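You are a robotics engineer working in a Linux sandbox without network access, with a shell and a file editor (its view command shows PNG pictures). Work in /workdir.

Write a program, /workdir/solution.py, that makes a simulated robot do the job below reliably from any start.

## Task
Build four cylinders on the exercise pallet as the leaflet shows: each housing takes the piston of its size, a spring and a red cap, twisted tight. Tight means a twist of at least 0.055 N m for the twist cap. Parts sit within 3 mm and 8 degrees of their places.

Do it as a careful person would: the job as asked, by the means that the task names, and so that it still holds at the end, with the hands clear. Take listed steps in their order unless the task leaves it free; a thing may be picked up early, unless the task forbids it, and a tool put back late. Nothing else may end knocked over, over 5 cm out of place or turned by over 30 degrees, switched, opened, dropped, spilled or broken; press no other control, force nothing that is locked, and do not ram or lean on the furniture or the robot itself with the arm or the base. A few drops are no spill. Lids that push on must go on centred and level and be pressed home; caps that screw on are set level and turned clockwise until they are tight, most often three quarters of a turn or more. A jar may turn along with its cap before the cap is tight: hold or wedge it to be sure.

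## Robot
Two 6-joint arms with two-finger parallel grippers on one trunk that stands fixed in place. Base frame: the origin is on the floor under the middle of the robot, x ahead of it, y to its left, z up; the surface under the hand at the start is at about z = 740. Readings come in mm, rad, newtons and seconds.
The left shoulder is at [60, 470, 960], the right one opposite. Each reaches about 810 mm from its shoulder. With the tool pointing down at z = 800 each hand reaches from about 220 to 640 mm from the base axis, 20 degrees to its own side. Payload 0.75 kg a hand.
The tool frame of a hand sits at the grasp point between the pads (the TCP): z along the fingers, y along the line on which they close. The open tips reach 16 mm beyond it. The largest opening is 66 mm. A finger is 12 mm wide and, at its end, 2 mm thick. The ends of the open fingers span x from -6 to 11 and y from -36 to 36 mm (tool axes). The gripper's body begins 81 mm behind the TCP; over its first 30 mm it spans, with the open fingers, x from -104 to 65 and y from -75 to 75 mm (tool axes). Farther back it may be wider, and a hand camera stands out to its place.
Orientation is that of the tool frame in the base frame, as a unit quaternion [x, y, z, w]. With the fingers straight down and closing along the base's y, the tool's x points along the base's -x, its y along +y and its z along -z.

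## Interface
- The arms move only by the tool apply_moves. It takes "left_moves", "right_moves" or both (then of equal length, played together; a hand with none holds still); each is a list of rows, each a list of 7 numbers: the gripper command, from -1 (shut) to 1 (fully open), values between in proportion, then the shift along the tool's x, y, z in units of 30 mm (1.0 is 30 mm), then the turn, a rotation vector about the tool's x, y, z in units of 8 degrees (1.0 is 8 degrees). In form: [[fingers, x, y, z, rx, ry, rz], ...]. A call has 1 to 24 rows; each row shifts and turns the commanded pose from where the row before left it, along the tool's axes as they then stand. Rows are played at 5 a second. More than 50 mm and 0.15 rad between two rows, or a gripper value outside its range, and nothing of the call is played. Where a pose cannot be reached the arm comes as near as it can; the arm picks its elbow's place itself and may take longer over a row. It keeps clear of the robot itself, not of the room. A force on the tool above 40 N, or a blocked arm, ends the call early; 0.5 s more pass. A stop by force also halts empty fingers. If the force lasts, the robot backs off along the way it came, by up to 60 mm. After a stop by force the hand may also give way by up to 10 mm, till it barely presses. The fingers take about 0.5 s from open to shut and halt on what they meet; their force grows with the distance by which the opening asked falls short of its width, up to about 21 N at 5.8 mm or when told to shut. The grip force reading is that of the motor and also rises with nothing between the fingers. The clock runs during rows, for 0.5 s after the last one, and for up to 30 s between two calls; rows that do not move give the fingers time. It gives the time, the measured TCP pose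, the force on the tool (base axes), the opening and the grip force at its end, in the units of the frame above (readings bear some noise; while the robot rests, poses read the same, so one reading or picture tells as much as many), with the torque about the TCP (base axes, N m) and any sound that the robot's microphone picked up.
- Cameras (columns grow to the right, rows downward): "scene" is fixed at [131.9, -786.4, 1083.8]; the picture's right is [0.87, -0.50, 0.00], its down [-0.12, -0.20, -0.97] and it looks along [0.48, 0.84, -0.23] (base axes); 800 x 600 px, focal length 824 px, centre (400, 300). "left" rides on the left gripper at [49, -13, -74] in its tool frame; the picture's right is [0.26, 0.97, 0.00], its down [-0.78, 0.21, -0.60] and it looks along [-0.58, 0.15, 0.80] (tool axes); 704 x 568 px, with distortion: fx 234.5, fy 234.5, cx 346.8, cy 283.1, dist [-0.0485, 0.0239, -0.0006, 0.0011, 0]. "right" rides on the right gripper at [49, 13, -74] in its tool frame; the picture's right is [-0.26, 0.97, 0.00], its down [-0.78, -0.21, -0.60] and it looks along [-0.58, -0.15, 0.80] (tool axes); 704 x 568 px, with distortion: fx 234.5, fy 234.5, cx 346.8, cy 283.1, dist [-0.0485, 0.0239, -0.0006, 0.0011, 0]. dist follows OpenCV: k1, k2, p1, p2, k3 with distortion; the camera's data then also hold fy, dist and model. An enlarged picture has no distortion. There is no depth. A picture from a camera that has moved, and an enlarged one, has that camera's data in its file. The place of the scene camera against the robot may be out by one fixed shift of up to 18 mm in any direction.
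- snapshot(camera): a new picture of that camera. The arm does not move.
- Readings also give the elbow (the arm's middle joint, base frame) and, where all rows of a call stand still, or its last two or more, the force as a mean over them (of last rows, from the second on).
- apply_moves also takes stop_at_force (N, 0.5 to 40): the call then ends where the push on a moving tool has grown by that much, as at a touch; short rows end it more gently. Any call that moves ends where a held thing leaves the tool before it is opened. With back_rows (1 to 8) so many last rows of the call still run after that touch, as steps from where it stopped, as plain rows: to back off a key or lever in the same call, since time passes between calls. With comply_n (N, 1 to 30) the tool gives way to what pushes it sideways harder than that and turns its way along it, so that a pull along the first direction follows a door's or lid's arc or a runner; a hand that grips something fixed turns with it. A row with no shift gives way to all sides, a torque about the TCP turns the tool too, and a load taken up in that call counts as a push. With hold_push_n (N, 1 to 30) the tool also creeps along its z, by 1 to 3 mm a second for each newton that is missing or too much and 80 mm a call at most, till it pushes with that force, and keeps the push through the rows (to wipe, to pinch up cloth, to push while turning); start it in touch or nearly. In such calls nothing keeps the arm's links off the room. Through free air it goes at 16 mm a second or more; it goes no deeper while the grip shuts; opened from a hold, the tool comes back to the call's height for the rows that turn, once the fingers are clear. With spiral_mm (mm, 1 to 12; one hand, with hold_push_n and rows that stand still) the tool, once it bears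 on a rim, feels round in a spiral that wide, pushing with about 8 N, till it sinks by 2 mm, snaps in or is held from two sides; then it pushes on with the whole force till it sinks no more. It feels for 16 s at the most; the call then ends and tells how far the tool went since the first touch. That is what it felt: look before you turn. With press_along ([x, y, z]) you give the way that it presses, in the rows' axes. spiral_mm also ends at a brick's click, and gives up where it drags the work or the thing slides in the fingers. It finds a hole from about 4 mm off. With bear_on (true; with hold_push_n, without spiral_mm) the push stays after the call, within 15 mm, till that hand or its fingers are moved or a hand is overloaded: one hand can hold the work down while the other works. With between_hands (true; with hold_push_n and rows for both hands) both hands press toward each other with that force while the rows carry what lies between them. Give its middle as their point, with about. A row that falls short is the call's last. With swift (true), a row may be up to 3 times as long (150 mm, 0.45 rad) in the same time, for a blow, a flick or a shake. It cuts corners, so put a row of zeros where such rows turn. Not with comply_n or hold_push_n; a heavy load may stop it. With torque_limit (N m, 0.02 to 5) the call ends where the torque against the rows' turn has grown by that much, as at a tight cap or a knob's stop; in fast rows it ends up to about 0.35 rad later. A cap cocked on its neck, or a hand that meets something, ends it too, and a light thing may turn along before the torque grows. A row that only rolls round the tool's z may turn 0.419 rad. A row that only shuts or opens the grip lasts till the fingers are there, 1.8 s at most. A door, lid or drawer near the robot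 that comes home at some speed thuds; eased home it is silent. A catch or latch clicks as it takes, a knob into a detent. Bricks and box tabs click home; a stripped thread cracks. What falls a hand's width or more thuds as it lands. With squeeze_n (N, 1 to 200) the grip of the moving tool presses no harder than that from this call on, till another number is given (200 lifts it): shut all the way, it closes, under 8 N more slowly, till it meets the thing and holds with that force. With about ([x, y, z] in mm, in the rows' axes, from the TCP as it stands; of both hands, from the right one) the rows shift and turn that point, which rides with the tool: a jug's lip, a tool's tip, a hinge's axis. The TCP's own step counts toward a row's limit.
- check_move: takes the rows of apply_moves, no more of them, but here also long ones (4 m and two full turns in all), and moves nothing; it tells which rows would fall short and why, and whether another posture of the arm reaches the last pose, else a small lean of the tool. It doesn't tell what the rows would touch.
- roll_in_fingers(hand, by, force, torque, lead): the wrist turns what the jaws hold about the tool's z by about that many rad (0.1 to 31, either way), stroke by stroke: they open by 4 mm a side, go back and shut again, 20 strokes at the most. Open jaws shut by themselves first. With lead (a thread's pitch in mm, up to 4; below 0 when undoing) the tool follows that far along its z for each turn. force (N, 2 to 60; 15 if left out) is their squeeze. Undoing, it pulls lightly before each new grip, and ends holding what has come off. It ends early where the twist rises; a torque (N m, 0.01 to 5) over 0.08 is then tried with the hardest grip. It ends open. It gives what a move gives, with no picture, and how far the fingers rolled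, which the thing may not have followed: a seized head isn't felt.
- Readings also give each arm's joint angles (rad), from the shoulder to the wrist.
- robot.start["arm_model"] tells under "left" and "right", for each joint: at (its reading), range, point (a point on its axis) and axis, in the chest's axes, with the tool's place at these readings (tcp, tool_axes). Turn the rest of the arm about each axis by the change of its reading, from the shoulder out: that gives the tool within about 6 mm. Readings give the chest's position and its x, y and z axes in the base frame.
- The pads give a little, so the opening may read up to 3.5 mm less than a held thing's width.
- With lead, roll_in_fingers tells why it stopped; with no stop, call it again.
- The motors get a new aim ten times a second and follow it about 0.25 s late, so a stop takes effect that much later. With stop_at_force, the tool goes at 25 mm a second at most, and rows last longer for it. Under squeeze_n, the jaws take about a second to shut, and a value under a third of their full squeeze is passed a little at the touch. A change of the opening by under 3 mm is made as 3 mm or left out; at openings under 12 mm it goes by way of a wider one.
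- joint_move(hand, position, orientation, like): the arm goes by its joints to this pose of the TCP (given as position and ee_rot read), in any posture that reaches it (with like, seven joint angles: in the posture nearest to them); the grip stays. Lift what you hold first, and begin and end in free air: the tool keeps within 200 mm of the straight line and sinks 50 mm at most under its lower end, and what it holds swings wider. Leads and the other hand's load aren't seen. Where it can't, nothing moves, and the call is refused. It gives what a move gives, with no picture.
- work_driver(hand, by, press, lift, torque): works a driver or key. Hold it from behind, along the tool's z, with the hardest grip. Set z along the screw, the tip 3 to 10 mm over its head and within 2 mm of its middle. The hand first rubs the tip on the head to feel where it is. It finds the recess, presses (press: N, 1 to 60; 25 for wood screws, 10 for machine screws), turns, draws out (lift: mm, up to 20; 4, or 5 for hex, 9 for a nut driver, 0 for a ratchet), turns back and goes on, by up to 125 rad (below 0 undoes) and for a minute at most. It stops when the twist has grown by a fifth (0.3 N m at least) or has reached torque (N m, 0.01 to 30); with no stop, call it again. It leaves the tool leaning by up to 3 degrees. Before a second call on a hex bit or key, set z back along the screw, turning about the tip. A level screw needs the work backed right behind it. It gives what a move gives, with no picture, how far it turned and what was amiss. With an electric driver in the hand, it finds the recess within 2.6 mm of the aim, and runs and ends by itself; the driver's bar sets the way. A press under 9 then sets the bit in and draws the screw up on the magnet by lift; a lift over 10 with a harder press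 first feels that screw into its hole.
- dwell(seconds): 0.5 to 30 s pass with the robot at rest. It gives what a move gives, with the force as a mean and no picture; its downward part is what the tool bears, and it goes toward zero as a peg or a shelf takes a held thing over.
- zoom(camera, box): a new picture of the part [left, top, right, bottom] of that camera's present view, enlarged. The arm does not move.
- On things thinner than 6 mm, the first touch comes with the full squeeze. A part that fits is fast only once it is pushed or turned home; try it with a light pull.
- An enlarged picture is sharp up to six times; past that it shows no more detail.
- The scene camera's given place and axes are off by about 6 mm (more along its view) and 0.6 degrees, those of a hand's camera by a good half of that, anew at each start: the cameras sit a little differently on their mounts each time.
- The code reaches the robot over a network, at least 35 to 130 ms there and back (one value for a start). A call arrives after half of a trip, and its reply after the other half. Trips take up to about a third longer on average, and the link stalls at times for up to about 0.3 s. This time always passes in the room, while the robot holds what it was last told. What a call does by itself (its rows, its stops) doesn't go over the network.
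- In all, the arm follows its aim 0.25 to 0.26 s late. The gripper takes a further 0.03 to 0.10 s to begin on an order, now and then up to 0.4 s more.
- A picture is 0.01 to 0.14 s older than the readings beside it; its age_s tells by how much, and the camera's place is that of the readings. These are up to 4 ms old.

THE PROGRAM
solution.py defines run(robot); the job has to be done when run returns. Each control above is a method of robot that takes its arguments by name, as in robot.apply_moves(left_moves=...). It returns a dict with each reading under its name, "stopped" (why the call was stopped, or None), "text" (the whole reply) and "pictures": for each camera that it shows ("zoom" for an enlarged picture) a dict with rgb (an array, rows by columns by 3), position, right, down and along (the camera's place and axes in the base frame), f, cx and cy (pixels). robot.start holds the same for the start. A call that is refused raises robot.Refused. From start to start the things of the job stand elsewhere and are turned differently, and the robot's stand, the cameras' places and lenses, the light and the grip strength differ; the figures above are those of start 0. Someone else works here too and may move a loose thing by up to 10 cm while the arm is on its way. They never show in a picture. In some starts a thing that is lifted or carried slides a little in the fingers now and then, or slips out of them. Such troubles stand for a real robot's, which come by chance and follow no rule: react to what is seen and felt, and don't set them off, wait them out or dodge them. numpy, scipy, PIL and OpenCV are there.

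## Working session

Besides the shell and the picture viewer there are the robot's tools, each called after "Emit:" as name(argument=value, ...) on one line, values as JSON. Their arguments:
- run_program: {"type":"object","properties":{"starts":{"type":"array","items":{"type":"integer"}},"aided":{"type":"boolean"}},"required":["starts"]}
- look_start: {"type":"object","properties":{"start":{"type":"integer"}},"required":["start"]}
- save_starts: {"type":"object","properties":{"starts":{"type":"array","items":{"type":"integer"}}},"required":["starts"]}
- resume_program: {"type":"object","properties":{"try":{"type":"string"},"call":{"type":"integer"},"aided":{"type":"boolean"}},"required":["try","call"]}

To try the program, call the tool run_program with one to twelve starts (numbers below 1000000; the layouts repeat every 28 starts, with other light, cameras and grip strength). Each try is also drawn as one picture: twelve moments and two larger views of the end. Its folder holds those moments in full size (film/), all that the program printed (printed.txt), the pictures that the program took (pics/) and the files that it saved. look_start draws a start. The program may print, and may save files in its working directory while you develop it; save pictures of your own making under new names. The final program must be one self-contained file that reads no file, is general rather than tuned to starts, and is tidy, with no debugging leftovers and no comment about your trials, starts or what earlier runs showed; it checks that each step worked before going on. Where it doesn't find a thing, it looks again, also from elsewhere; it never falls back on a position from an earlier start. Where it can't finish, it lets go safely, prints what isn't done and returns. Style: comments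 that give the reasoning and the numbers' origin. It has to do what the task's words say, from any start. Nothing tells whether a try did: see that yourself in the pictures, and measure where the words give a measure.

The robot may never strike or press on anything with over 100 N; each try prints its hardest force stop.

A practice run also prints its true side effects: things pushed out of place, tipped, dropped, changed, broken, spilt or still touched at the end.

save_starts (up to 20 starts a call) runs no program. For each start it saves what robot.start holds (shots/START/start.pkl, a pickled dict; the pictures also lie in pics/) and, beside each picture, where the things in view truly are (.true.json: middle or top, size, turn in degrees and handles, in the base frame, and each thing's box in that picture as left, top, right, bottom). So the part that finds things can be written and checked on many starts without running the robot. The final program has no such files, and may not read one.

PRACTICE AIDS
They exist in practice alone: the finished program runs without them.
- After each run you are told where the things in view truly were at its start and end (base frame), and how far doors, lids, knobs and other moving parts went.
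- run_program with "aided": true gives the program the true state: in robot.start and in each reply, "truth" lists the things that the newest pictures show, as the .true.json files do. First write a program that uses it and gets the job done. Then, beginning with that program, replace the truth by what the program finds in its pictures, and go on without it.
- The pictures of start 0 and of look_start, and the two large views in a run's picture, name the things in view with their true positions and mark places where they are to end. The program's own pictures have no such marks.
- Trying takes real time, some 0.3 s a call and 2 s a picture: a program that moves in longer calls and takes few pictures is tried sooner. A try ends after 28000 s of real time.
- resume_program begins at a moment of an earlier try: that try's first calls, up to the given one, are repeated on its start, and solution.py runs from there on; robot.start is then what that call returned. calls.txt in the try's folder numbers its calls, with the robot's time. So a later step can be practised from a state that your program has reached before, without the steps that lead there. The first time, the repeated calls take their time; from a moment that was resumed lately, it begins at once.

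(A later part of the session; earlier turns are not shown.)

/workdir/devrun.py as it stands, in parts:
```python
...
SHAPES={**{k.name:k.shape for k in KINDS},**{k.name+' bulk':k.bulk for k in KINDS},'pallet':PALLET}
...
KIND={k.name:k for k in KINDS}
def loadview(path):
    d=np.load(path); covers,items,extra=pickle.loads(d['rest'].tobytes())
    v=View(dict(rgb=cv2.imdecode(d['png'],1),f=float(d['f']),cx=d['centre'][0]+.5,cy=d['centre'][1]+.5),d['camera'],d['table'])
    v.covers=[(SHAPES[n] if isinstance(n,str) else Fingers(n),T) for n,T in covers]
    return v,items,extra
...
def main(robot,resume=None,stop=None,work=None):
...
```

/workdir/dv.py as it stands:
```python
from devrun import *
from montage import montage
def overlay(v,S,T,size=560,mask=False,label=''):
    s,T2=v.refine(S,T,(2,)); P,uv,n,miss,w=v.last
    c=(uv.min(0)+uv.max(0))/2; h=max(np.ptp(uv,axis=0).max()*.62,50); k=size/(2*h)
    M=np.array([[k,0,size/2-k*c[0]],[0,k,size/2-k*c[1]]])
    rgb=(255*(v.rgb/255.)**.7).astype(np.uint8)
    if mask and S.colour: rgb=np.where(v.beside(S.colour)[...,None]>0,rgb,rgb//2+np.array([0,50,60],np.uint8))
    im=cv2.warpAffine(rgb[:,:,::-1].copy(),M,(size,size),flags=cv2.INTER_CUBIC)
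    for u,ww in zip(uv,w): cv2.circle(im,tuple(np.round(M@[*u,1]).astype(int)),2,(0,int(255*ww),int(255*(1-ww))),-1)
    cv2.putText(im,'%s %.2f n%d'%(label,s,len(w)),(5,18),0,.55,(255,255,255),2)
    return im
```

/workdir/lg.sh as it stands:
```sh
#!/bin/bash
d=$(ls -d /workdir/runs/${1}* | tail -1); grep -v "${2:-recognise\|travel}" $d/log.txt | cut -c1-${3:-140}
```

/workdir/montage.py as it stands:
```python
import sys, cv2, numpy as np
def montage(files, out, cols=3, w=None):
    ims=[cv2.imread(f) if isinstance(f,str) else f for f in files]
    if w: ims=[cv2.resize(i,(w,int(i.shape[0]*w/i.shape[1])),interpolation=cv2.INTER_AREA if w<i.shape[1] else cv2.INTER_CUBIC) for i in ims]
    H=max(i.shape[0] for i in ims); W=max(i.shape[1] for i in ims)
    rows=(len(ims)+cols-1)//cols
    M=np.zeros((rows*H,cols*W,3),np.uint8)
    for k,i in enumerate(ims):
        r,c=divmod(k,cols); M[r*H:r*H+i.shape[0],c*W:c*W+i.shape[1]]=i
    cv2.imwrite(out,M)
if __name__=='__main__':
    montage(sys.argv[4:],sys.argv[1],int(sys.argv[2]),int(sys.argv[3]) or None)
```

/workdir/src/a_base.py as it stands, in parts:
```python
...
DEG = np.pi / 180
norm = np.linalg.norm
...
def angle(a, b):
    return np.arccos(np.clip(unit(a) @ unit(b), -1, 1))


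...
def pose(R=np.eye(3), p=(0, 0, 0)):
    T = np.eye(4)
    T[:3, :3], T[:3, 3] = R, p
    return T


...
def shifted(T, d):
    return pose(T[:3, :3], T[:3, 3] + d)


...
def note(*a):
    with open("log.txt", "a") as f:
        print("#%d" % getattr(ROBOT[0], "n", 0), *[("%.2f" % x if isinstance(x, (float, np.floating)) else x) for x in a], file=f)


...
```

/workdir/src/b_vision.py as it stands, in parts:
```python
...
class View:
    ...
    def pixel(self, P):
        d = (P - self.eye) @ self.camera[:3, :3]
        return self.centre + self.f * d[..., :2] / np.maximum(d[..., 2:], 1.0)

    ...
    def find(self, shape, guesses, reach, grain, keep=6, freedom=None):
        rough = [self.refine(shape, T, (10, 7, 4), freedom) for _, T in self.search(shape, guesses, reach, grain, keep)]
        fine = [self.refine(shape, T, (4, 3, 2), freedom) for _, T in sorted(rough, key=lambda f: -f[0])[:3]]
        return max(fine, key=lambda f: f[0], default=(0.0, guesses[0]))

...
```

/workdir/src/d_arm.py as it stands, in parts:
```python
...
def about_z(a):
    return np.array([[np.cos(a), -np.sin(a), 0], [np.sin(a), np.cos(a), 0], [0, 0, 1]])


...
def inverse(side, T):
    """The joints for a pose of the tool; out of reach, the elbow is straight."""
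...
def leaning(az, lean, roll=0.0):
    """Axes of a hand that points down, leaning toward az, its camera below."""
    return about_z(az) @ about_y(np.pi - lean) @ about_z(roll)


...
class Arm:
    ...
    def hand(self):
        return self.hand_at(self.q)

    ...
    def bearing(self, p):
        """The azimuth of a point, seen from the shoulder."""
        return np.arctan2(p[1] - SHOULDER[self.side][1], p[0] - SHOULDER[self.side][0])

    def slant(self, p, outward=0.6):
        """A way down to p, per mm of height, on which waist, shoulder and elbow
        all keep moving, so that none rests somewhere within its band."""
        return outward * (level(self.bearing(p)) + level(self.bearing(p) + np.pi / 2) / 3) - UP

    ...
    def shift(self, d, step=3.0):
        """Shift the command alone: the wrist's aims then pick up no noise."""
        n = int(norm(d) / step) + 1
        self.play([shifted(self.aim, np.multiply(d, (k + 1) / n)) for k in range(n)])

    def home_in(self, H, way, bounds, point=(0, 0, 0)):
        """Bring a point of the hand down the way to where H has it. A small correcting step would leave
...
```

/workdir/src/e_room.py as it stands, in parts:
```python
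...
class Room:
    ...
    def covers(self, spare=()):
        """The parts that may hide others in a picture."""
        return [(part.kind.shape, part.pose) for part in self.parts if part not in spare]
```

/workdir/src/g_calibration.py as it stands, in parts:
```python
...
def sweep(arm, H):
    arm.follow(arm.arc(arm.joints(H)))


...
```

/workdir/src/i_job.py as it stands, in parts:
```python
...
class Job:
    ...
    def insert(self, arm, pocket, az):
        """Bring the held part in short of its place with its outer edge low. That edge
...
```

```bash
cd /workdir; python3 - <<'E'
from dv import *
ims=[]
for n in ('0336_held','0348_held','0400_held','0414_held','0425_held','0551_held'):
    v,items,ex=loadview(f'runs/042_start17/x{n}.npz'); S,T=SHAPES[items[0][0]],items[0][1]
    c=v.pixel(T[:3,3]); h=130; k=600/(2*h); M=np.array([[k,0,300-k*c[0]],[0,k,260-k*c[1]]])
    im=cv2.warpAffine((255*(v.rgb/255.)**.7).astype(np.uint8)[:,:,::-1].copy(),M,(600,600),flags=cv2.INTER_CUBIC); cv2.putText(im,n,(5,18),0,.6,(255,255,255),2); ims.append(im)
montage(ims,'v/m.png',3)
E
```

```text
(no output)
```

View /workdir/v/m.png

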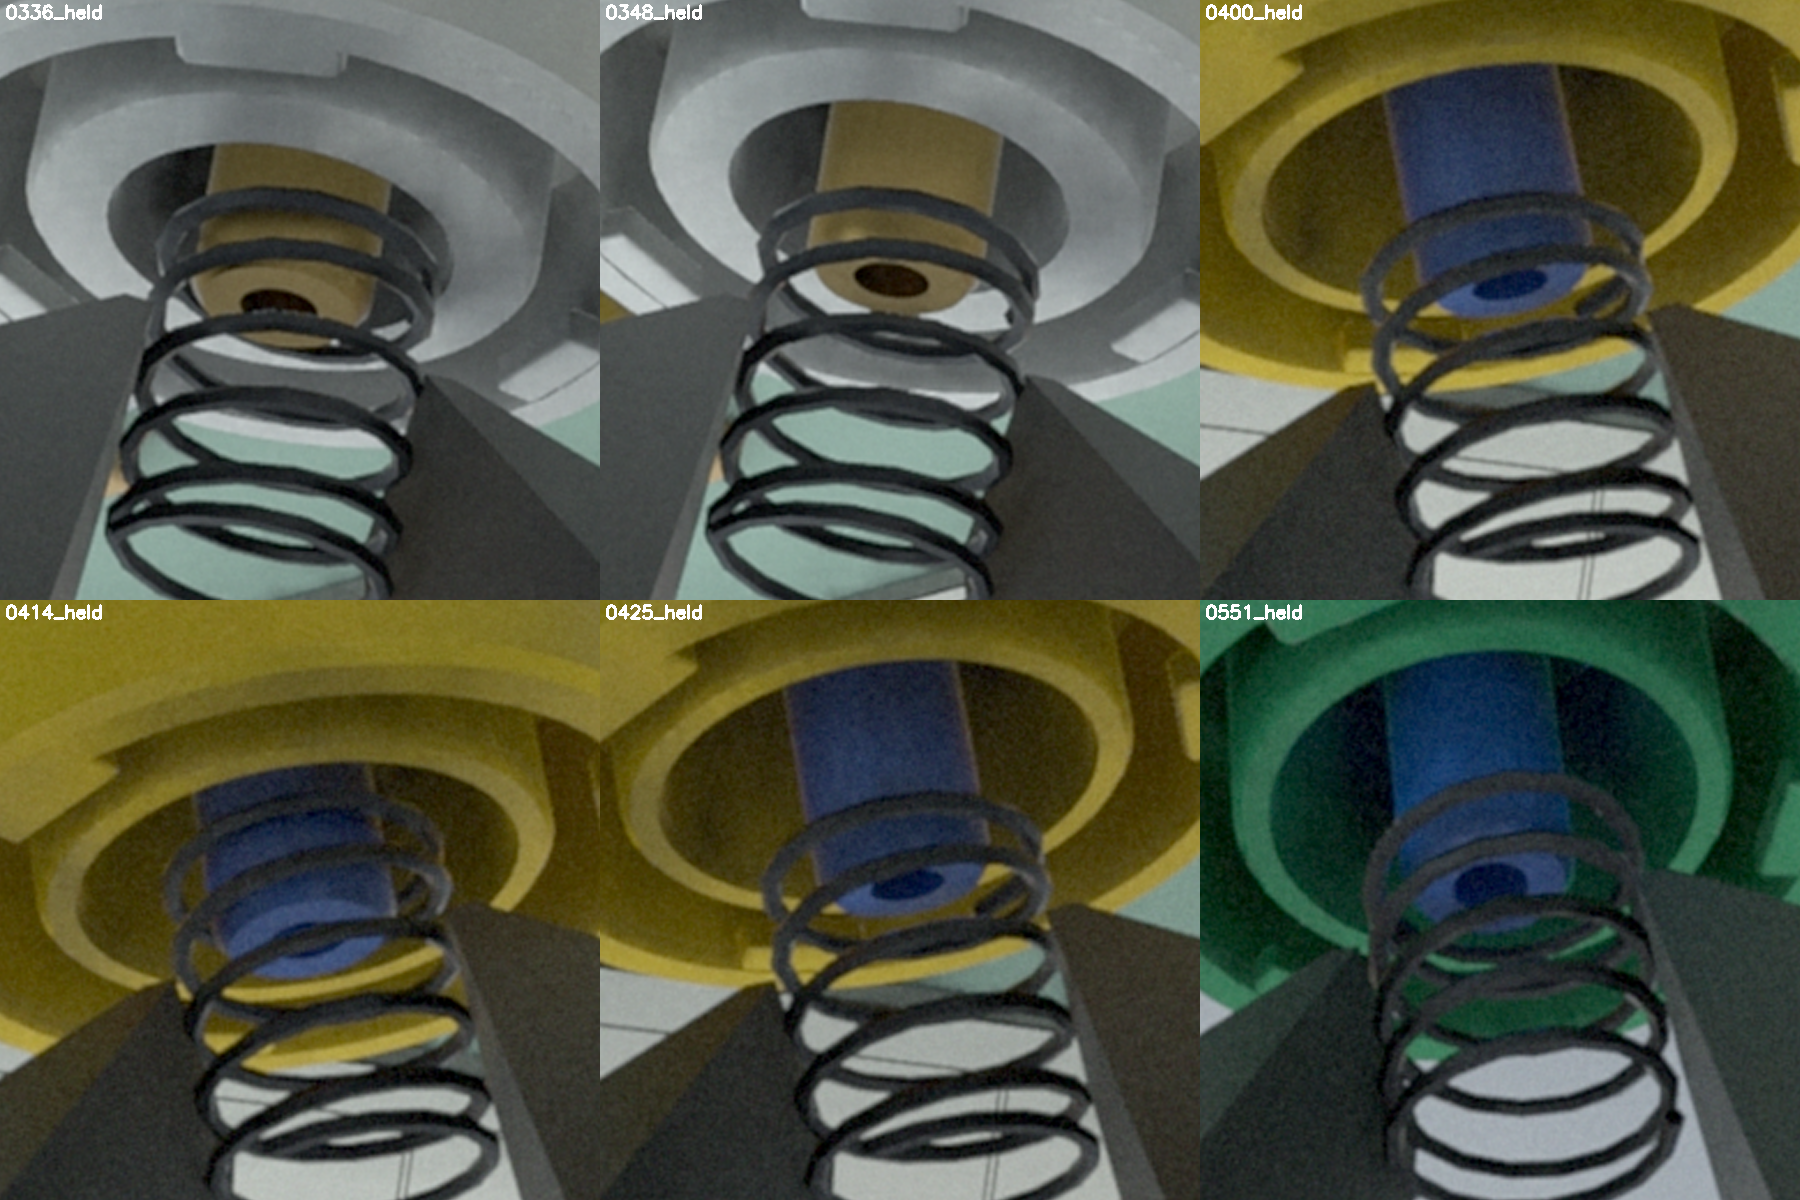

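```bash
cd /workdir; cat > solution.py <<'E'
import sys; sys.path.insert(0,'/workdir')
import devrun
from devrun import *
def work(job):
    arm=job.arms[1]; sweep(job.arms[0],job.arms[0].home)
    p=np.array([576,50,880.]); b=arm.bearing(p); ax=about_z(b); way=arm.slant(p)
    H=pose(leaning(b,40*DEG),p); rec=[]
    for rep,(step,rows,n) in enumerate([([.3,0,-2],1,12),([.3,0,-2],1,12),([.6,0,-4],4,7),([.6,0,-4],4,7)]):
        sweep(arm,shifted(H,-22*way)); arm.home_in(H,way,(5,5,5))
        note('--',step,rows)
        for k in range(n):
            q0,c0,h0=arm.q,inverse('right',arm.aim),arm.hand[:3,3]
            arm.shift(ax@step,norm(step)/rows+.01)
            c=inverse('right',arm.aim)
            note('d',(arm.hand[:3,3]-h0)@ax,'dc',(c-c0)*1e3,'dq',(arm.q-q0)*1e3,'c-q',(c-arm.q)*1e3,'aim',np.array2string(arm.aim[:3,3],precision=2))
        H=shifted(H,[.3,.4,.3])
def run(robot): devrun.main(robot,work=work)
E
```

```text
(no output)
```

Emit:
run_program(starts=[17])

```text
start 17: the program ran to its end; ended at 59 s after 51 calls; force stops 0; side effects: none; picture: runs/043_start17/film.png
truly, at the start (base frame, mm): narrow housing middle [634.0, 345.0, 760.0], turned -45.0 degrees; narrow piston middle [482.0, 318.0, 760.0], turned -82.0 degrees; piston spring middle [481.0, -115.0, 756.0], turned 17.0 degrees; wide housing middle [664.0, 236.0, 760.0], turned -171.0 degrees; wide piston middle [525.0, 482.0, 760.0], turned -93.0 degrees; piston spring middle [680.0, -275.0, 747.0], turned -90.0 degrees; wide housing middle [637.0, 436.0, 760.0], turned -42.0 degrees; wide piston middle [593.0, 280.0, 760.0], turned -134.0 degrees; piston spring middle [497.0, -209.0, 756.0], turned 129.0 degrees; wide housing middle [453.0, 386.0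, 758.0], turned 128.0 degrees; wide piston middle [475.0, 466.0, 760.0], turned 62.0 degrees; piston spring middle [445.0, -297.0, 747.0], turned 91.0 degrees; twist cap middle [610.0, -76.0, 762.0], turned -90.0 degrees; twist cap middle [610.0, -145.0, 762.0], turned -65.0 degrees; twist cap middle [610.0, -215.0, 762.0], turned -40.0 degrees; twist cap middle [610.0, -285.0, 762.0], turned -15.0 degrees
truly, at the end (base frame, mm): narrow housing middle [634.0, 345.0, 760.0], turned -45.0 degrees; narrow piston middle [482.0, 318.0, 760.0], turned -82.0 degrees; piston spring middle [481.0, -115.0, 756.0], turned 17.0 degrees; wide housing middle [664.0, 236.0, 760.0], turned -171.0 degrees; wide piston middle [525.0, 482.0, 760.0], turned -93.0 degrees; piston spring middle [680.0, -275.0, 747.0], turned -90.0 degrees; wide housing middle [637.0, 436.0, 760.0], turned -42.0 degrees; wide piston middle [593.0, 280.0, 760.0], turned -134.0 degrees; piston spring middle [497.0, -209.0, 756.0], turned 129.0 degrees; wide housing middle [453.0, 386.0, 758.0], turned 128.0 degrees; wide piston middle [475.0, 466.0, 760.0], turned 62.0 degrees; piston spring middle [445.0, -297.0, 747.0], turned 91.0 degrees; twist cap middle [610.0, -76.0, 762.0], turned -90.0 degrees; twist cap middle [610.0, -145.0, 762.0], turned -65.0 degrees; twist cap middle [610.0, -215.0, 762.0], turned -40.0 degrees; twist cap middle [610.0, -285.0, 762.0], turned -15.0 degrees
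DONE
calls 51 real 35
```

```bash
cd /workdir; ./lg.sh 043 xxx 200 | sed 's/  */ /g'
```

```text
#4 home [ 1.4 -0.9 1. ]
#4 -- [0.3, 0, -2] 1
#5 d [ 0.4 0.4 -0.9] dc [-0. 3.6 -0.6 -0. -3.1 0. ] dq [ 0.6 5.4 -7.8 -0.5 2.4 0.7] c-q [ 3.1 -7.6 27. -4.9 -21.8 2.2] aim [570.69 46. 890.68]
#6 d [ 0.7 0.5 -1.4] dc [-0. 3.7 -0.8 -0. -3. 0. ] dq [ 0.9 -2.3 11.1 -1.2 -13.3 3.3] c-q [ 2.2 -1.6 15.1 -3.7 -11.5 -1.1] aim [570.9 46.21 888.68]
#7 d [-0.2 0.1 -3.6] dc [-0. 3.9 -1. -0. -2.8 0. ] dq [-0.3 -0.5 12.1 2. -9.6 -3. ] c-q [ 2.5 2.8 1.9 -5.7 -4.7 1.9] aim [571.11 46.42 886.68]
#8 d [ 0.5 -0. -2.3] dc [-0. 4. -1.2 -0. -2.7 0. ] dq [ 0.3 14.6 -22.6 -1.6 10.4 0.8] c-q [ 2.2 -7.9 23.3 -4.2 -17.8 1.1] aim [571.32 46.63 884.68]
#9 d [ 0.3 -0. -1.4] dc [-0. 4.1 -1.5 -0. -2.6 0. ] dq [-0. 4.1 -3.6 0. -0.6 -0. ] c-q [ 2.2 -8. 25.4 -4.2 -19.9 1.1] aim [571.53 46.85 882.68]
#10 d [ 0. 0.1 -5. ] dc [-0. 4.2 -1.7 -0. -2.5 0. ] dq [-0. 5. 5.7 0.6 -8.3 0.6] c-q [ 2.2 -8.8 18. -4.8 -14.1 0.5] aim [571.74 47.06 880.68]
#11 d [ 0.3 0.1 -1.8] dc [-0. 4.3 -1.9 -0. -2.4 0. ] dq [ 0.2 4.2 -2.4 -0.2 -1.8 0.3] c-q [ 2. -8.7 18.4 -4.7 -14.6 0.2] aim [571.96 47.27 878.68]
#12 d [-0. -0. -0.1] dc [-0. 4.4 -2.2 -0. -2.3 0. ] dq [ 0. -0. 0.4 -0. -0.4 0. ] c-q [ 2. -4.2 15.8 -4.7 -16.5 0.3] aim [572.17 47.49 876.68]
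#13 d [ 1.1 -0. 0.5] dc [-0. 4.5 -2.4 -0. -2.1 0. ] dq [ 0.3 -1.1 3.7 -1.3 -9.5 1.9] c-q [ 1.7 1.4 9.7 -3.4 -9.1 -1.6] aim [572.38 47.7 874.68]
#14 d [ 0.1 -0. -0.1] dc [-0. 4.7 -2.7 -0. -2. 0. ] dq [-0. 2.5 -4.6 0. 2.1 -0. ] c-q [ 1.7 3.7 11.6 -3.4 -13.3 -1.6] aim [572.59 47.91 872.68]
#15 d [ 0.2 -0.1 -6.6] dc [-0. 4.8 -2.9 -0. -1.9 0. ] dq [-0.2 13.9 -7.7 0.7 -1.8 -2.4] c-q [ 1.9 -5.4 16.3 -4.1 -13.4 0.9] aim [572.8 48.12 870.68]
#16 d [ 0.1 -0. -0.6] dc [-0. 4.9 -3.2 -0. -1.7 0. ] dq [-0. 2.5 -2.9 0. 0.5 -0. ] c-q [ 1.9 -2.9 16. -4.1 -15.6 0.9] aim [573.01 48.34 868.68]
#19 home [ 0.7 -0.3 0.2]
#19 -- [0.3, 0, -2] 1
#20 d [ 0.6 0.3 -2.3] dc [-0. 3.7 -0.7 -0. -3. 0. ] dq [ 0.5 7.6 -7.5 -0.4 -0.1 0.6] c-q [ 2.3 9.8 -14.9 -3.2 4.4 -2.5] aim [571. 46.63 890.67]
#21 d [ 0.5 -0.2 -1.8] dc [-0. 3.8 -0.9 -0. -2.9 0. ] dq [-0.4 7. -7.9 0.3 0.9 -0.5] c-q [ 2.6 6.6 -7.8 -3.5 0.6 -2. ] aim [571.22 46.84 888.67]
#22 d [-0. 0.3 -4.4] dc [-0. 3.9 -1.1 -0. -2.8 0. ] dq [ 0.1 4.4 4.8 1.3 -6.5 -1.5] c-q [ 2.5 6.1 -13.7 -4.8 4.4 -0.5] aim [571.43 47.05 886.67]
#23 d [0.5 0.2 0.7] dc [-0. 4. -1.4 -0. -2.7 0. ] dq [ 0.4 8.9 -20.2 -0.3 11.2 0.4] c-q [ 2.2 1.2 5. -4.5 -9.5 -0.9] aim [571.64 47.27 884.67]
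#24 d [-0.2 -0.1 -1.6] dc [-0. 4.2 -1.6 -0. -2.5 0. ] dq [ -0.1 -4.7 14.7 0.1 -10. -0.1] c-q [ 2.3 10.1 -11.3 -4.6 -2. -0.8] aim [571.85 47.48 882.67]
#25 d [ 0.8 -0.1 -1.7] dc [-0. 4.3 -1.9 -0. -2.4 0. ] dq [-0.5 2.3 2.6 1.2 -8.2 0.3] c-q [ 2.7 12.1 -15.8 -5.8 3.8 -1.1] aim [572.06 47.69 880.67]
#26 d [ 0.5 0.2 -0.8] dc [-0. 4.4 -2.2 -0. -2.3 0. ] dq [ 0.4 4.2 -5. -0.4 -0.6 -1.4] c-q [ 2.3 12.4 -13. -5.4 2.2 0.4] aim [572.27 47.9 878.67]
#27 d [-0.4 -0.1 -4.5] dc [-0. 4.6 -2.4 -0. -2.1 0. ] dq [-0.3 10.9 -9.9 0.5 5.6 0.4] c-q [ 2.6 6. -5.5 -5.9 -5.5 0.1] aim [572.48 48.12 876.67]
#28 d [-0.1 0.1 -2. ] dc [-0. 4.7 -2.7 -0. -2. 0. ] dq [ 0.1 -2. 10.6 -0.1 -8.6 0.2] c-q [ 2.5 12.7 -18.8 -5.8 1.2 -0.1] aim [572.69 48.33 874.67]
#29 d [ 1.4 0.1 -2. ] dc [-0. 4.9 -3. -0. -1.8 0. ] dq [ -0.1 9.8 -10.9 0.8 -3.8 -1.2] c-q [ 2.6 7.7 -11. -6.6 3.1 1.1] aim [572.91 48.54 872.67]
#30 d [-0.3 -0.1 -6.7] dc [-0. 5. -3.4 -0. -1.7 0. ] dq [ 0.1 8.1 4.1 -0.8 -7.4 1.2] c-q [ 2.5 4.7 -18.5 -5.8 8.8 -0.1] aim [573.12 48.76 870.67]
#31 d [0. 0. 0.] dc [-0. 5.2 -3.7 -0. -1.5 0. ] dq [0. 0. 0. 0. 0. 0.] c-q [ 2.5 9.9 -22.2 -5.8 7.4 -0. ] aim [573.33 48.97 868.67]
#34 home [-1. -0. -0.4]
#34 -- [0.6, 0, -4] 4
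#35 d [ 1.2 1. -4. ] dc [-0. 7.4 -1.4 -0. -6. 0.1] dq [ 1.8 9.6 -4.7 -2.1 -7.2 1.7] c-q [ 2.6 13.5 -21.1 -5.9 6.1 -0.6] aim [570.24 47.07 888.55]
#36 d [ 1.8 -0.1 -3.7] dc [-0. 7.9 -2.4 -0. -5.5 0.1] dq [ -0.1 26.9 -41.3 0.1 14.4 -0.2] c-q [ 2.7 -5.5 17.8 -6.1 -13.8 -0.4] aim [570.66 47.5 884.55]
#37 d [ 0.7 -0. -4. ] dc [-0. 8.3 -3.3 -0. -5. 0. ] dq [-0. 10.3 -7.2 -0. -3.1 0. ] c-q [ 2.7 -7.4 21.7 -6.1 -15.7 -0.3] aim [571.09 47.92 880.55]
#38 d [ 0.6 0.2 -2.1] dc [-0. 8.8 -4.3 -0. -4.5 0. ] dq [ 0.5 -4.7 18.4 -0.9 -18.1 2.8] c-q [ 2.2 6.1 -1. -5.2 -2.2 -3.1] aim [571.51 48.35 876.55]
#39 d [ 0.3 0.1 -3.6] dc [-0. 9.4 -5.4 -0. -4. 0. ] dq [-0.1 9.5 -7.7 1. -0.1 -0.5] c-q [ 2.3 6. 1.3 -6.3 -6.1 -2.5] aim [571.93 48.78 872.55]
#40 d [ 0.6 -0. -6.8] dc [-0. 9.9 -6.5 -0. -3.4 0. ] dq [ -0. 26.1 -31.6 0.2 10.7 -1.3] c-q [ 2.4 -10.1 26.4 -6.5 -20.2 -1.2] aim [572.35 49.2 868.55]
#41 d [ 1.1 -0. -2.6] dc [-0. 10.6 -7.8 -0. -2.7 0. ] dq [ 0. 2.9 5. -0.2 -13. 1.3] c-q [ 2.4 -2.5 13.6 -6.4 -9.9 -2.5] aim [572.78 49.63 864.55]
#44 home [ 1.4 -0.2 -0.3]
#44 -- [0.6, 0, -4] 4
#45 d [ 1.2 -0.1 -4.5] dc [-0. 7.6 -1.8 -0. -5.8 0.1] dq [ -0.1 21.5 -28.1 0.1 6.5 -0.2] c-q [ 3.9 -24.1 53.3 -7.7 -29. 2.7] aim [571.16 47.3 888.35]
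#46 d [ 1.3 -0. -4. ] dc [-0. 8.1 -2.8 -0. -5.3 0.1] dq [ -0. 32.9 -52.7 0. 19.8 -0. ] c-q [ 3.9 -49. 103.2 -7.8 -54. 2.8] aim [571.58 47.73 884.35]
#47 d [ 0.5 0.4 -4.7] dc [-0. 8.7 -4. -0. -4.7 0. ] dq [ 0.3 19.3 -23.9 0.6 6.3 0.2] c-q [ 3.5 -59.6 123.1 -8.4 -65. 2.7] aim [572.01 48.16 880.35]
#48 d [ 0.2 -0.2 -5.4] dc [-0. 9.3 -5.2 -0. -4.1 0. ] dq [ 0.2 28.8 -41.4 -1.7 15.6 1.4] c-q [ 3.3 -79.2 159.3 -6.8 -84.7 1.3] aim [572.43 48.58 876.35]
#49 d [ 0. 0.1 -0.6] dc [-0. 9.9 -6.5 -0. -3.4 0. ] dq [ -0.3 -43.3 90.5 1.7 -50.3 -1.5] c-q [ 3.6 -25.9 62.2 -8.6 -37.7 2.9] aim [572.85 49.01 872.35]
#50 d [ 1.2 0.2 -4.7] dc [-0. 10.7 -8.1 -0. -2.6 0. ] dq [ -0.1 15.5 -14.1 1.7 -4.5 -1.4] c-q [ 3.7 -30.7 68.2 -10.2 -35.9 4.3] aim [573.27 49.43 868.35]
#51 d [-0.5 -0.1 -6.4] dc [-0. 11.6 -9.8 -0. -1.7 0. ] dq [ -0.3 1.1 16.9 0.3 -13. -1.5] c-q [ 4. -20.3 41.4 -10.5 -24.6 5.9] aim [573.7 49.86 864.35]
#51 apply_moves 51 rows 147 time 35.54
#51 cpu 0.57
```

```bash
cd /workdir; python3 - <<'E'
from dv import *
ims=[]
for f in sorted(glob.glob('runs/042_start17/x*_seated.npz')):
    v,items,seat=loadview(f); k=KIND[items[0][0]]
    floor=seat[:3,3]-UP*k.seat
    res=[]
    if k is not SPRING:
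        pk=k
    S=SPRING.shape; st=pose(p=floor+UP*SPRING.seat)
    if k is not SPRING: v.covers.append((k.shape,items[0][1]))
    s,T=v.find(S,[st@pose(about_z(j*np.pi/6)) for j in range(12)],3,.3,freedom=2)
    print(f[-15:],k.name,'spring score %.2f'%s,T[:3,3]-st[:3,3],'view angle %.0f'%(angle(v.eye-floor-24*UP,UP)/DEG))
    ims.append(overlay(v,S,T,450,label=k.name))
montage(ims,'v/m.png',4)
E
```

```text
0214_seated.npz brass piston spring score 0.25 [-0.9 -1.   0.5] view angle 27
0240_seated.npz blue piston spring score 0.19 [-0.8  2.7 -1.7] view angle 37
0267_seated.npz blue piston spring score 0.17 [-0.4  3.2 -2. ] view angle 26
0309_seated.npz blue piston spring score 0.16 [-0.4  4.  -2.3] view angle 27
0376_seated.npz black spring spring score 0.36 [-0.2 -0.3  0.6] view angle 49
0444_seated.npz black spring spring score 0.32 [-0.3  0.9  0.4] view angle 51
0494_seated.npz black spring spring score 0.29 [1.2 0.2 1.9] view angle 33
```

View /workdir/v/m.png

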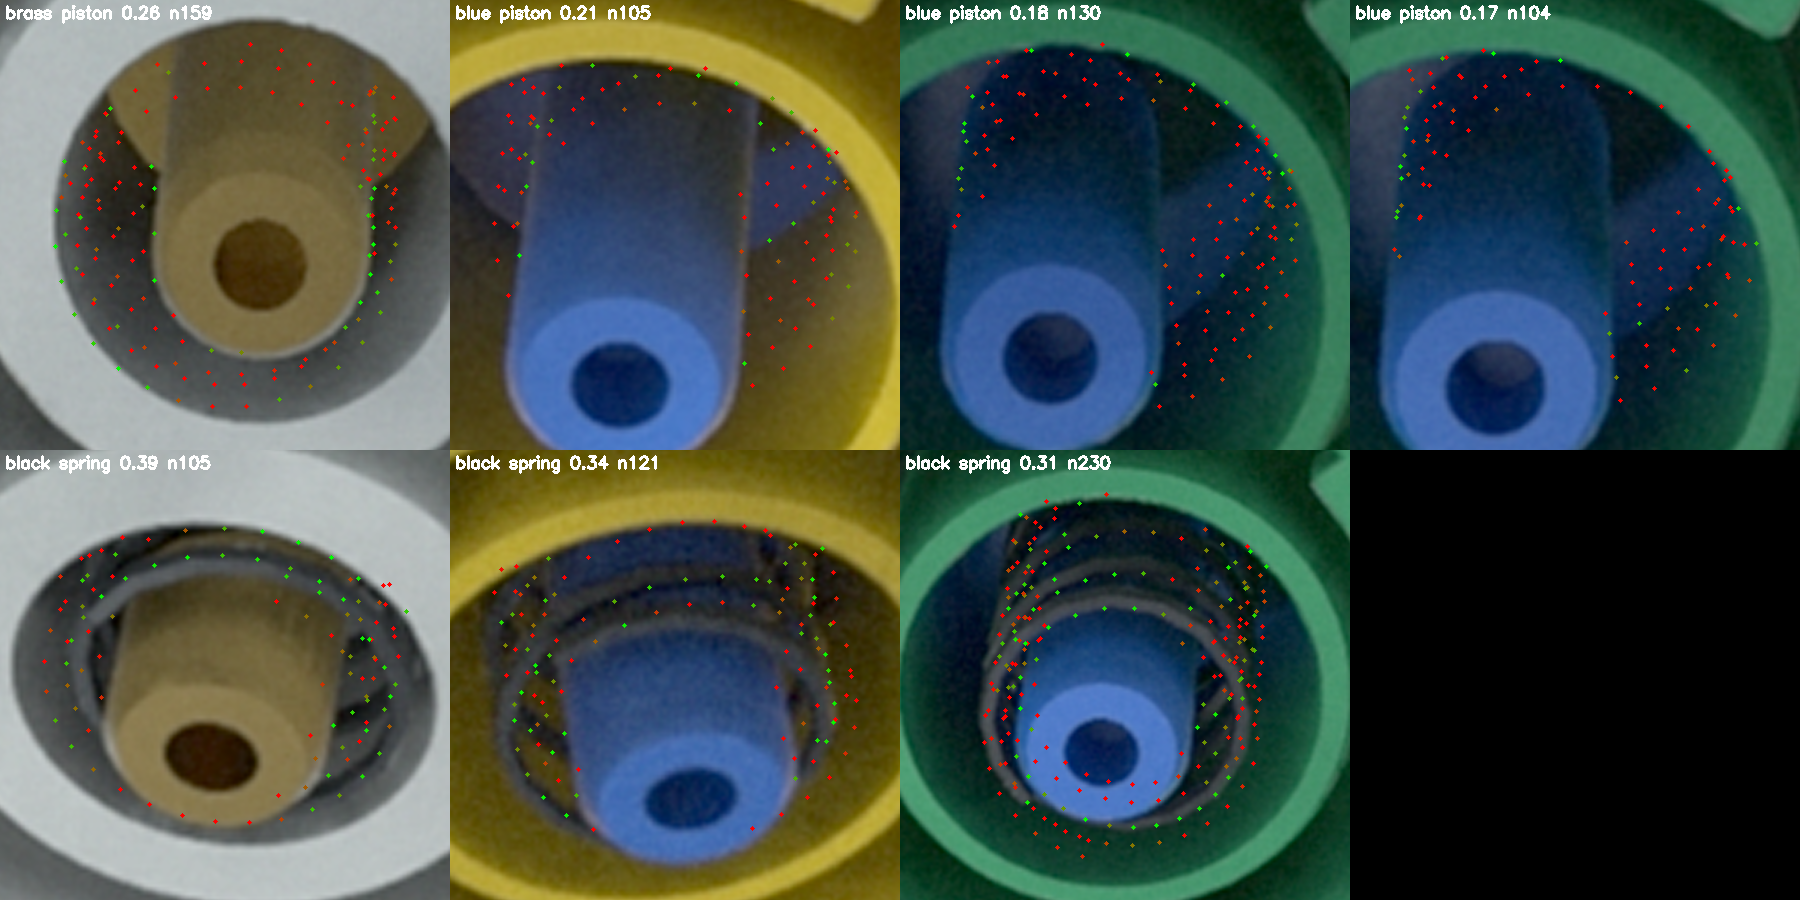

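```bash
cd /workdir; wc -l src/*.py devrun.py; cat src/a_base.py src/c_parts.py
```

```text
  112 src/a_base.py
  301 src/b_vision.py
  129 src/c_parts.py
  230 src/d_arm.py
   56 src/e_room.py
   66 src/f_finding.py
  133 src/g_calibration.py
  135 src/h_planning.py
  370 src/i_job.py
   62 devrun.py
 1594 total
import itertools
from dataclasses import dataclass
from functools import cache

import cv2
import numpy as np
from numpy.lib.stride_tricks import sliding_window_view
from scipy.optimize import least_squares
from scipy.spatial import ConvexHull
from scipy.spatial.transform import Rotation

# ---------------------------------------------------------------- geometry

UP = np.array([0.0, 0.0, 1.0])
DEG = np.pi / 180
norm = np.linalg.norm


def unit(v):
    v = np.asarray(v, float)
    return v / np.maximum(norm(v, axis=-1, keepdims=True), 1e-12)


def rot(v):
    """The rotation matrix of a rotation vector."""
    return cv2.Rodrigues(np.asarray(v, float))[0]


def rotvec(R):
    return Rotation.from_matrix(R).as_rotvec()


def angle(a, b):
    return np.arccos(np.clip(unit(a) @ unit(b), -1, 1))


def swing(a, b):
    """The least rotation that takes direction a to direction b."""
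    return rot(unit(np.cross(a, b)) * angle(a, b))


def pose(R=np.eye(3), p=(0, 0, 0)):
    T = np.eye(4)
    T[:3, :3], T[:3, 3] = R, p
    return T


def inv(T):
    return pose(T[:3, :3].T, -T[:3, :3].T @ T[:3, 3])


def apply(T, P):
    return np.asarray(P, float) @ T[:3, :3].T + T[:3, 3]


def shifted(T, d):
    return pose(T[:3, :3], T[:3, 3] + d)


def turned(T, R, about):
    return pose(R @ T[:3, :3], about + R @ (T[:3, 3] - about))


def level(az):
    return np.array([np.cos(az), np.sin(az), 0.0])


def between(A, B, t):
    """The pose a share t of the way from A to B."""
    return pose(A[:3, :3] @ rot(t * rotvec(A[:3, :3].T @ B[:3, :3])), A[:3, 3] + t * (B[:3, 3] - A[:3, 3]))


def apart(A, B):
    """The distance and the angle between two poses."""
    return norm(A[:3, 3] - B[:3, 3]), norm(rotvec(A[:3, :3].T @ B[:3, :3]))


# DEV-BEGIN
np.set_printoptions(precision=1, suppress=True, linewidth=200)
SHOWN = [0]
QUIET = [False]
ROBOT = [None]


def note(*a):
    with open("log.txt", "a") as f:
        print("#%d" % getattr(ROBOT[0], "n", 0), *[("%.2f" % x if isinstance(x, (float, np.floating)) else x) for x in a], file=f)


def show(v, items, name, extra=None):
    if QUIET[0]:
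        return
    im = v.rgb[:, :, ::-1].copy()
    for S, T in items:
        for u in v.outline(S, T)[1][::2]:
            cv2.circle(im, tuple(np.round(u * 16).astype(int)), 14, (255, 0, 255), -1, cv2.LINE_AA, 4)
    n = getattr(ROBOT[0], "n", 0)
    cv2.imwrite(f"x{n:04d}_{name.replace(' ', '_')}.jpg", im, [cv2.IMWRITE_JPEG_QUALITY, 80])
    import pickle
    if KEEP[0]:
        np.savez(f"x{n:04d}_{name}", png=cv2.imencode(".png", v.rgb)[1], f=v.f, centre=v.centre, camera=v.camera, table=v.table,
                 rest=np.frombuffer(pickle.dumps(([(NAME(S), T) for S, T in v.covers], [(NAME(S), T) for S, T in items], extra)), np.uint8))


KEEP = [True]
NAMES = {}


def NAME(S):
    return NAMES.get(id(S)) or getattr(S, 'width', None)

# DEV-END
from b_vision import *  # DEV
# ---------------------------------------------------------------- the things
# All sizes are in mm and were measured by fitting outlines to enlarged pictures.

TABLE, BOARD, PLATE, POCKET = 740.0, 748.0, 792.7, 3.85
POCKETS = {"far left": (56, 34.1), "far right": (56, -34.1), "near left": (-56, 34.1), "near right": (-56, -34.1)}


class Pallet:
    """The top plate, seen from its middle: pockets, centre hole, outline, label."""
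    freedom, colour = 6, None

    def __init__(self):
        E = [ring(2.75, 0, 1, step=0.7)]
        for c in POCKETS.values():
            E += [ring(21.75, 0, -1, c, 4), ring(20.7, 0, 1, c)]
        L, W, cut = 83.1, 57.2, 11
        C = [(L, W - cut, 0), (L - cut, W, 0), (cut - L, W, 0), (-L, W - cut, 0)]
        C += [(-x, -y, 0) for x, y, _ in C]
        E += [stroke(a, b, step=2.5) for a, b in zip(C, C[1:] + C[:1])]
        C = np.array([(-22.65, -57.1, 0), (28, -57.1, 0), (28, -41.1, 0), (-22.65, -41.1, 0)])
        E += [stroke(a, b, np.cross(UP, unit(b - a))) for a, b in zip(C, np.roll(C, -1, 0))]
        self.top = np.concatenate(E)
        self.floors = [(ring(20.6, -POCKET, 0, c), c) for c in POCKETS.values()]

    def edges(self, eye):
        E = [self.top]
        for F, c in self.floors:
            d = eye - F[:, :3]
            E.append(F[norm(F[:, :2] - d[:, :2] * F[:, 2:3] / d[:, 2:] - c, axis=1) < 20.2])
        return np.concatenate(E)


@dataclass(eq=False)
class Kind:
    name: str
    shape: object
    hull: list  # cylinders (r, z0, z1) that enclose it
    tilts: tuple  # the ways it can rest: (degrees, number of directions)
    spot: float  # the radius of the patch of colour that it makes from above
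    grain: float  # the step in which it is sought in a picture
    grip: float  # the height on its axis at which the fingertips take it
    past: float  # how far they reach past the axis
    width: float  # what lies between them then
    mouth: float  # the height of its foot over the pocket's floor as it begins to go in
    seat: float  # that height when it is home
    sink: float  # how far in it must be to be let go
    dip: float  # it goes in with its outer edge first, tipped by this angle
    squeeze: float = 200
    clear: float = 0.55  # true fits find a larger share of its edges than this, false ones a smaller

    def __post_init__(self):
        self.middle = UP * self.shape.height / 2
        self.skin = np.concatenate([ring(r, z, step=6)[:, :3] for r, z0, z1 in self.hull for z in (z0, z1)])
        self.bulk = Convex(self.skin + 1.5 * unit(self.skin - self.middle))


def housing(colour, bore):
    shape = Turned(colour, [(17.35, 20, 0.65, 24.15), (17.35, 19.4, 0, 25), (bore, 12.3, 0, 24), (0, 20, 0.65, 4)],
                   [(20, 0.65, 0), (20, 24.15, 0), (19.4, 25, 0), (17.35, 25, 1), (12.3, 24, -1), (bore, 24, 1)],
                   [(20, 0.65, 24.15)], 1.5)
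    return Kind(colour + " housing", shape, [(20, 0, 25)], ((0, 1), (20, 8), (90, 12)), spot=18, grain=1.0,
                grip=15, past=2, width=40, mouth=POCKET, seat=0, sink=0.9, dip=4 * DEG)


def piston(colour, r):
    shape = Turned(colour, [(0, r, 0.5, 3.95), (0, 4.27, 0, 23.8), (0, 3.7, 0, 24.4)],
                   [(r, 0.5, 0), (r, 3.95, 0), (4.27, 23.8, 0), (3.7, 24.4, 0), (1.9, 24.4, 1), (4.27, 3.95, 0)],
                   [(r, 0.5, 3.95), (4.27, 3.95, 23.8)], 0.9)
    return Kind(colour + " piston", shape, [(r, 0, 4), (4.3, 4, 24.4)], ((0, 1), (27, 10), (102, 30)), spot=6, grain=0.7,
                grip=17, past=2, width=8.5, mouth=24, seat=2.95, sink=5, dip=8 * DEG)


PALLET = Pallet()
GREEN, YELLOW, SILVER = housing("green", 10.8), housing("yellow", 10.8), housing("silver", 8.5)
BLUE, BRASS = piston("blue", 9.75), piston("brass", 7.8)
SPRING = Kind("black spring", Coil(), [(7, 0, 17.45)], ((0, 1), (90, 19)), spot=6, grain=0.5,
              grip=11.5, past=2, width=14, mouth=24, seat=6.4, sink=2.5, dip=0, squeeze=8, clear=0.42)
CAP = Kind("red cap", Turned("red", [(4.9, 20, 4.4, 7.2), (5.2, 19.2, 4.4, 8), (4.9, 14, 0, 7.2)],
                             [(20, 4.4, 0), (20, 7.2, 0), (4.9, 7.4, 1)], [(20, 4.4, 7.2)], 1.5),
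           [(16, 0, 4.4), (20, 4.4, 8)], ((0, 1), (18, 6)), spot=18, grain=1.0,
           grip=5, past=0, width=40, mouth=25, seat=21.95, sink=0.8, dip=5 * DEG)
KINDS = GREEN, YELLOW, SILVER, CAP, BLUE, BRASS, SPRING  # the large ones first

# What the leaflet shows in each pocket, in the order of its steps. The far
# pockets come first, so that no hand has to reach over a part just set in.
LEAFLET = {"far left": (SILVER, BRASS, SPRING, CAP), "far right": (YELLOW, BLUE, SPRING, CAP),
           "near left": (GREEN, BLUE, SPRING, CAP), "near right": (GREEN, BLUE, SPRING, CAP)}


def tipped(T, mid, tilts):
    """T, tipped about its point mid by each (degrees, number of directions)."""
    return [turned(T, rot(T[:3, :3] @ level(2 * np.pi * k / n) * t * DEG), apply(T, mid))
            for t, n in tilts for k in range(n)]


def outside(flat, height):
    """The distance from a prism, given those from its wall and from its ends."""
    return np.hypot(np.maximum(flat, 0), np.maximum(height, 0)) + np.minimum(np.maximum(flat, height), 0)


class Part:
    def __init__(self, kind, T):
        self.kind, self.pose = kind, T
        self.gaps = None  # mm by mm round it, the distance from the board and the hoses
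        self.failed = []  # the hand's poses in grasps that came to nothing

    @property
    def middle(self):
        return apply(self.pose, self.kind.middle)

    @property
    def lowest(self):
        return apply(self.pose, self.kind.skin)[:, 2].min()

    def distance(self, P):
        Q = apply(inv(self.pose), P)
        r = np.hypot(Q[:, 0], Q[:, 1])
        return np.min([outside(r - R, np.maximum(z0 - Q[:, 2], Q[:, 2] - z1)) for R, z0, z1 in self.kind.hull])

    def headroom(self, P):
        """The least distance of these points from the low things round it.
        Off its map there may be a plug, 10 mm high, anywhere."""
        if self.gaps is None:
            return np.inf
        cell = np.round(P[:, :2] - self.middle[:2]).astype(int) + len(self.gaps) // 2
        mapped = ((cell >= 0) & (cell < len(self.gaps))).all(1)
        flat = np.where(mapped, self.gaps[tuple(np.where(mapped, cell.T, 0))], -30)
        return outside(flat, P[:, 2] - np.where(mapped, BOARD, TABLE + 10)).min()
```

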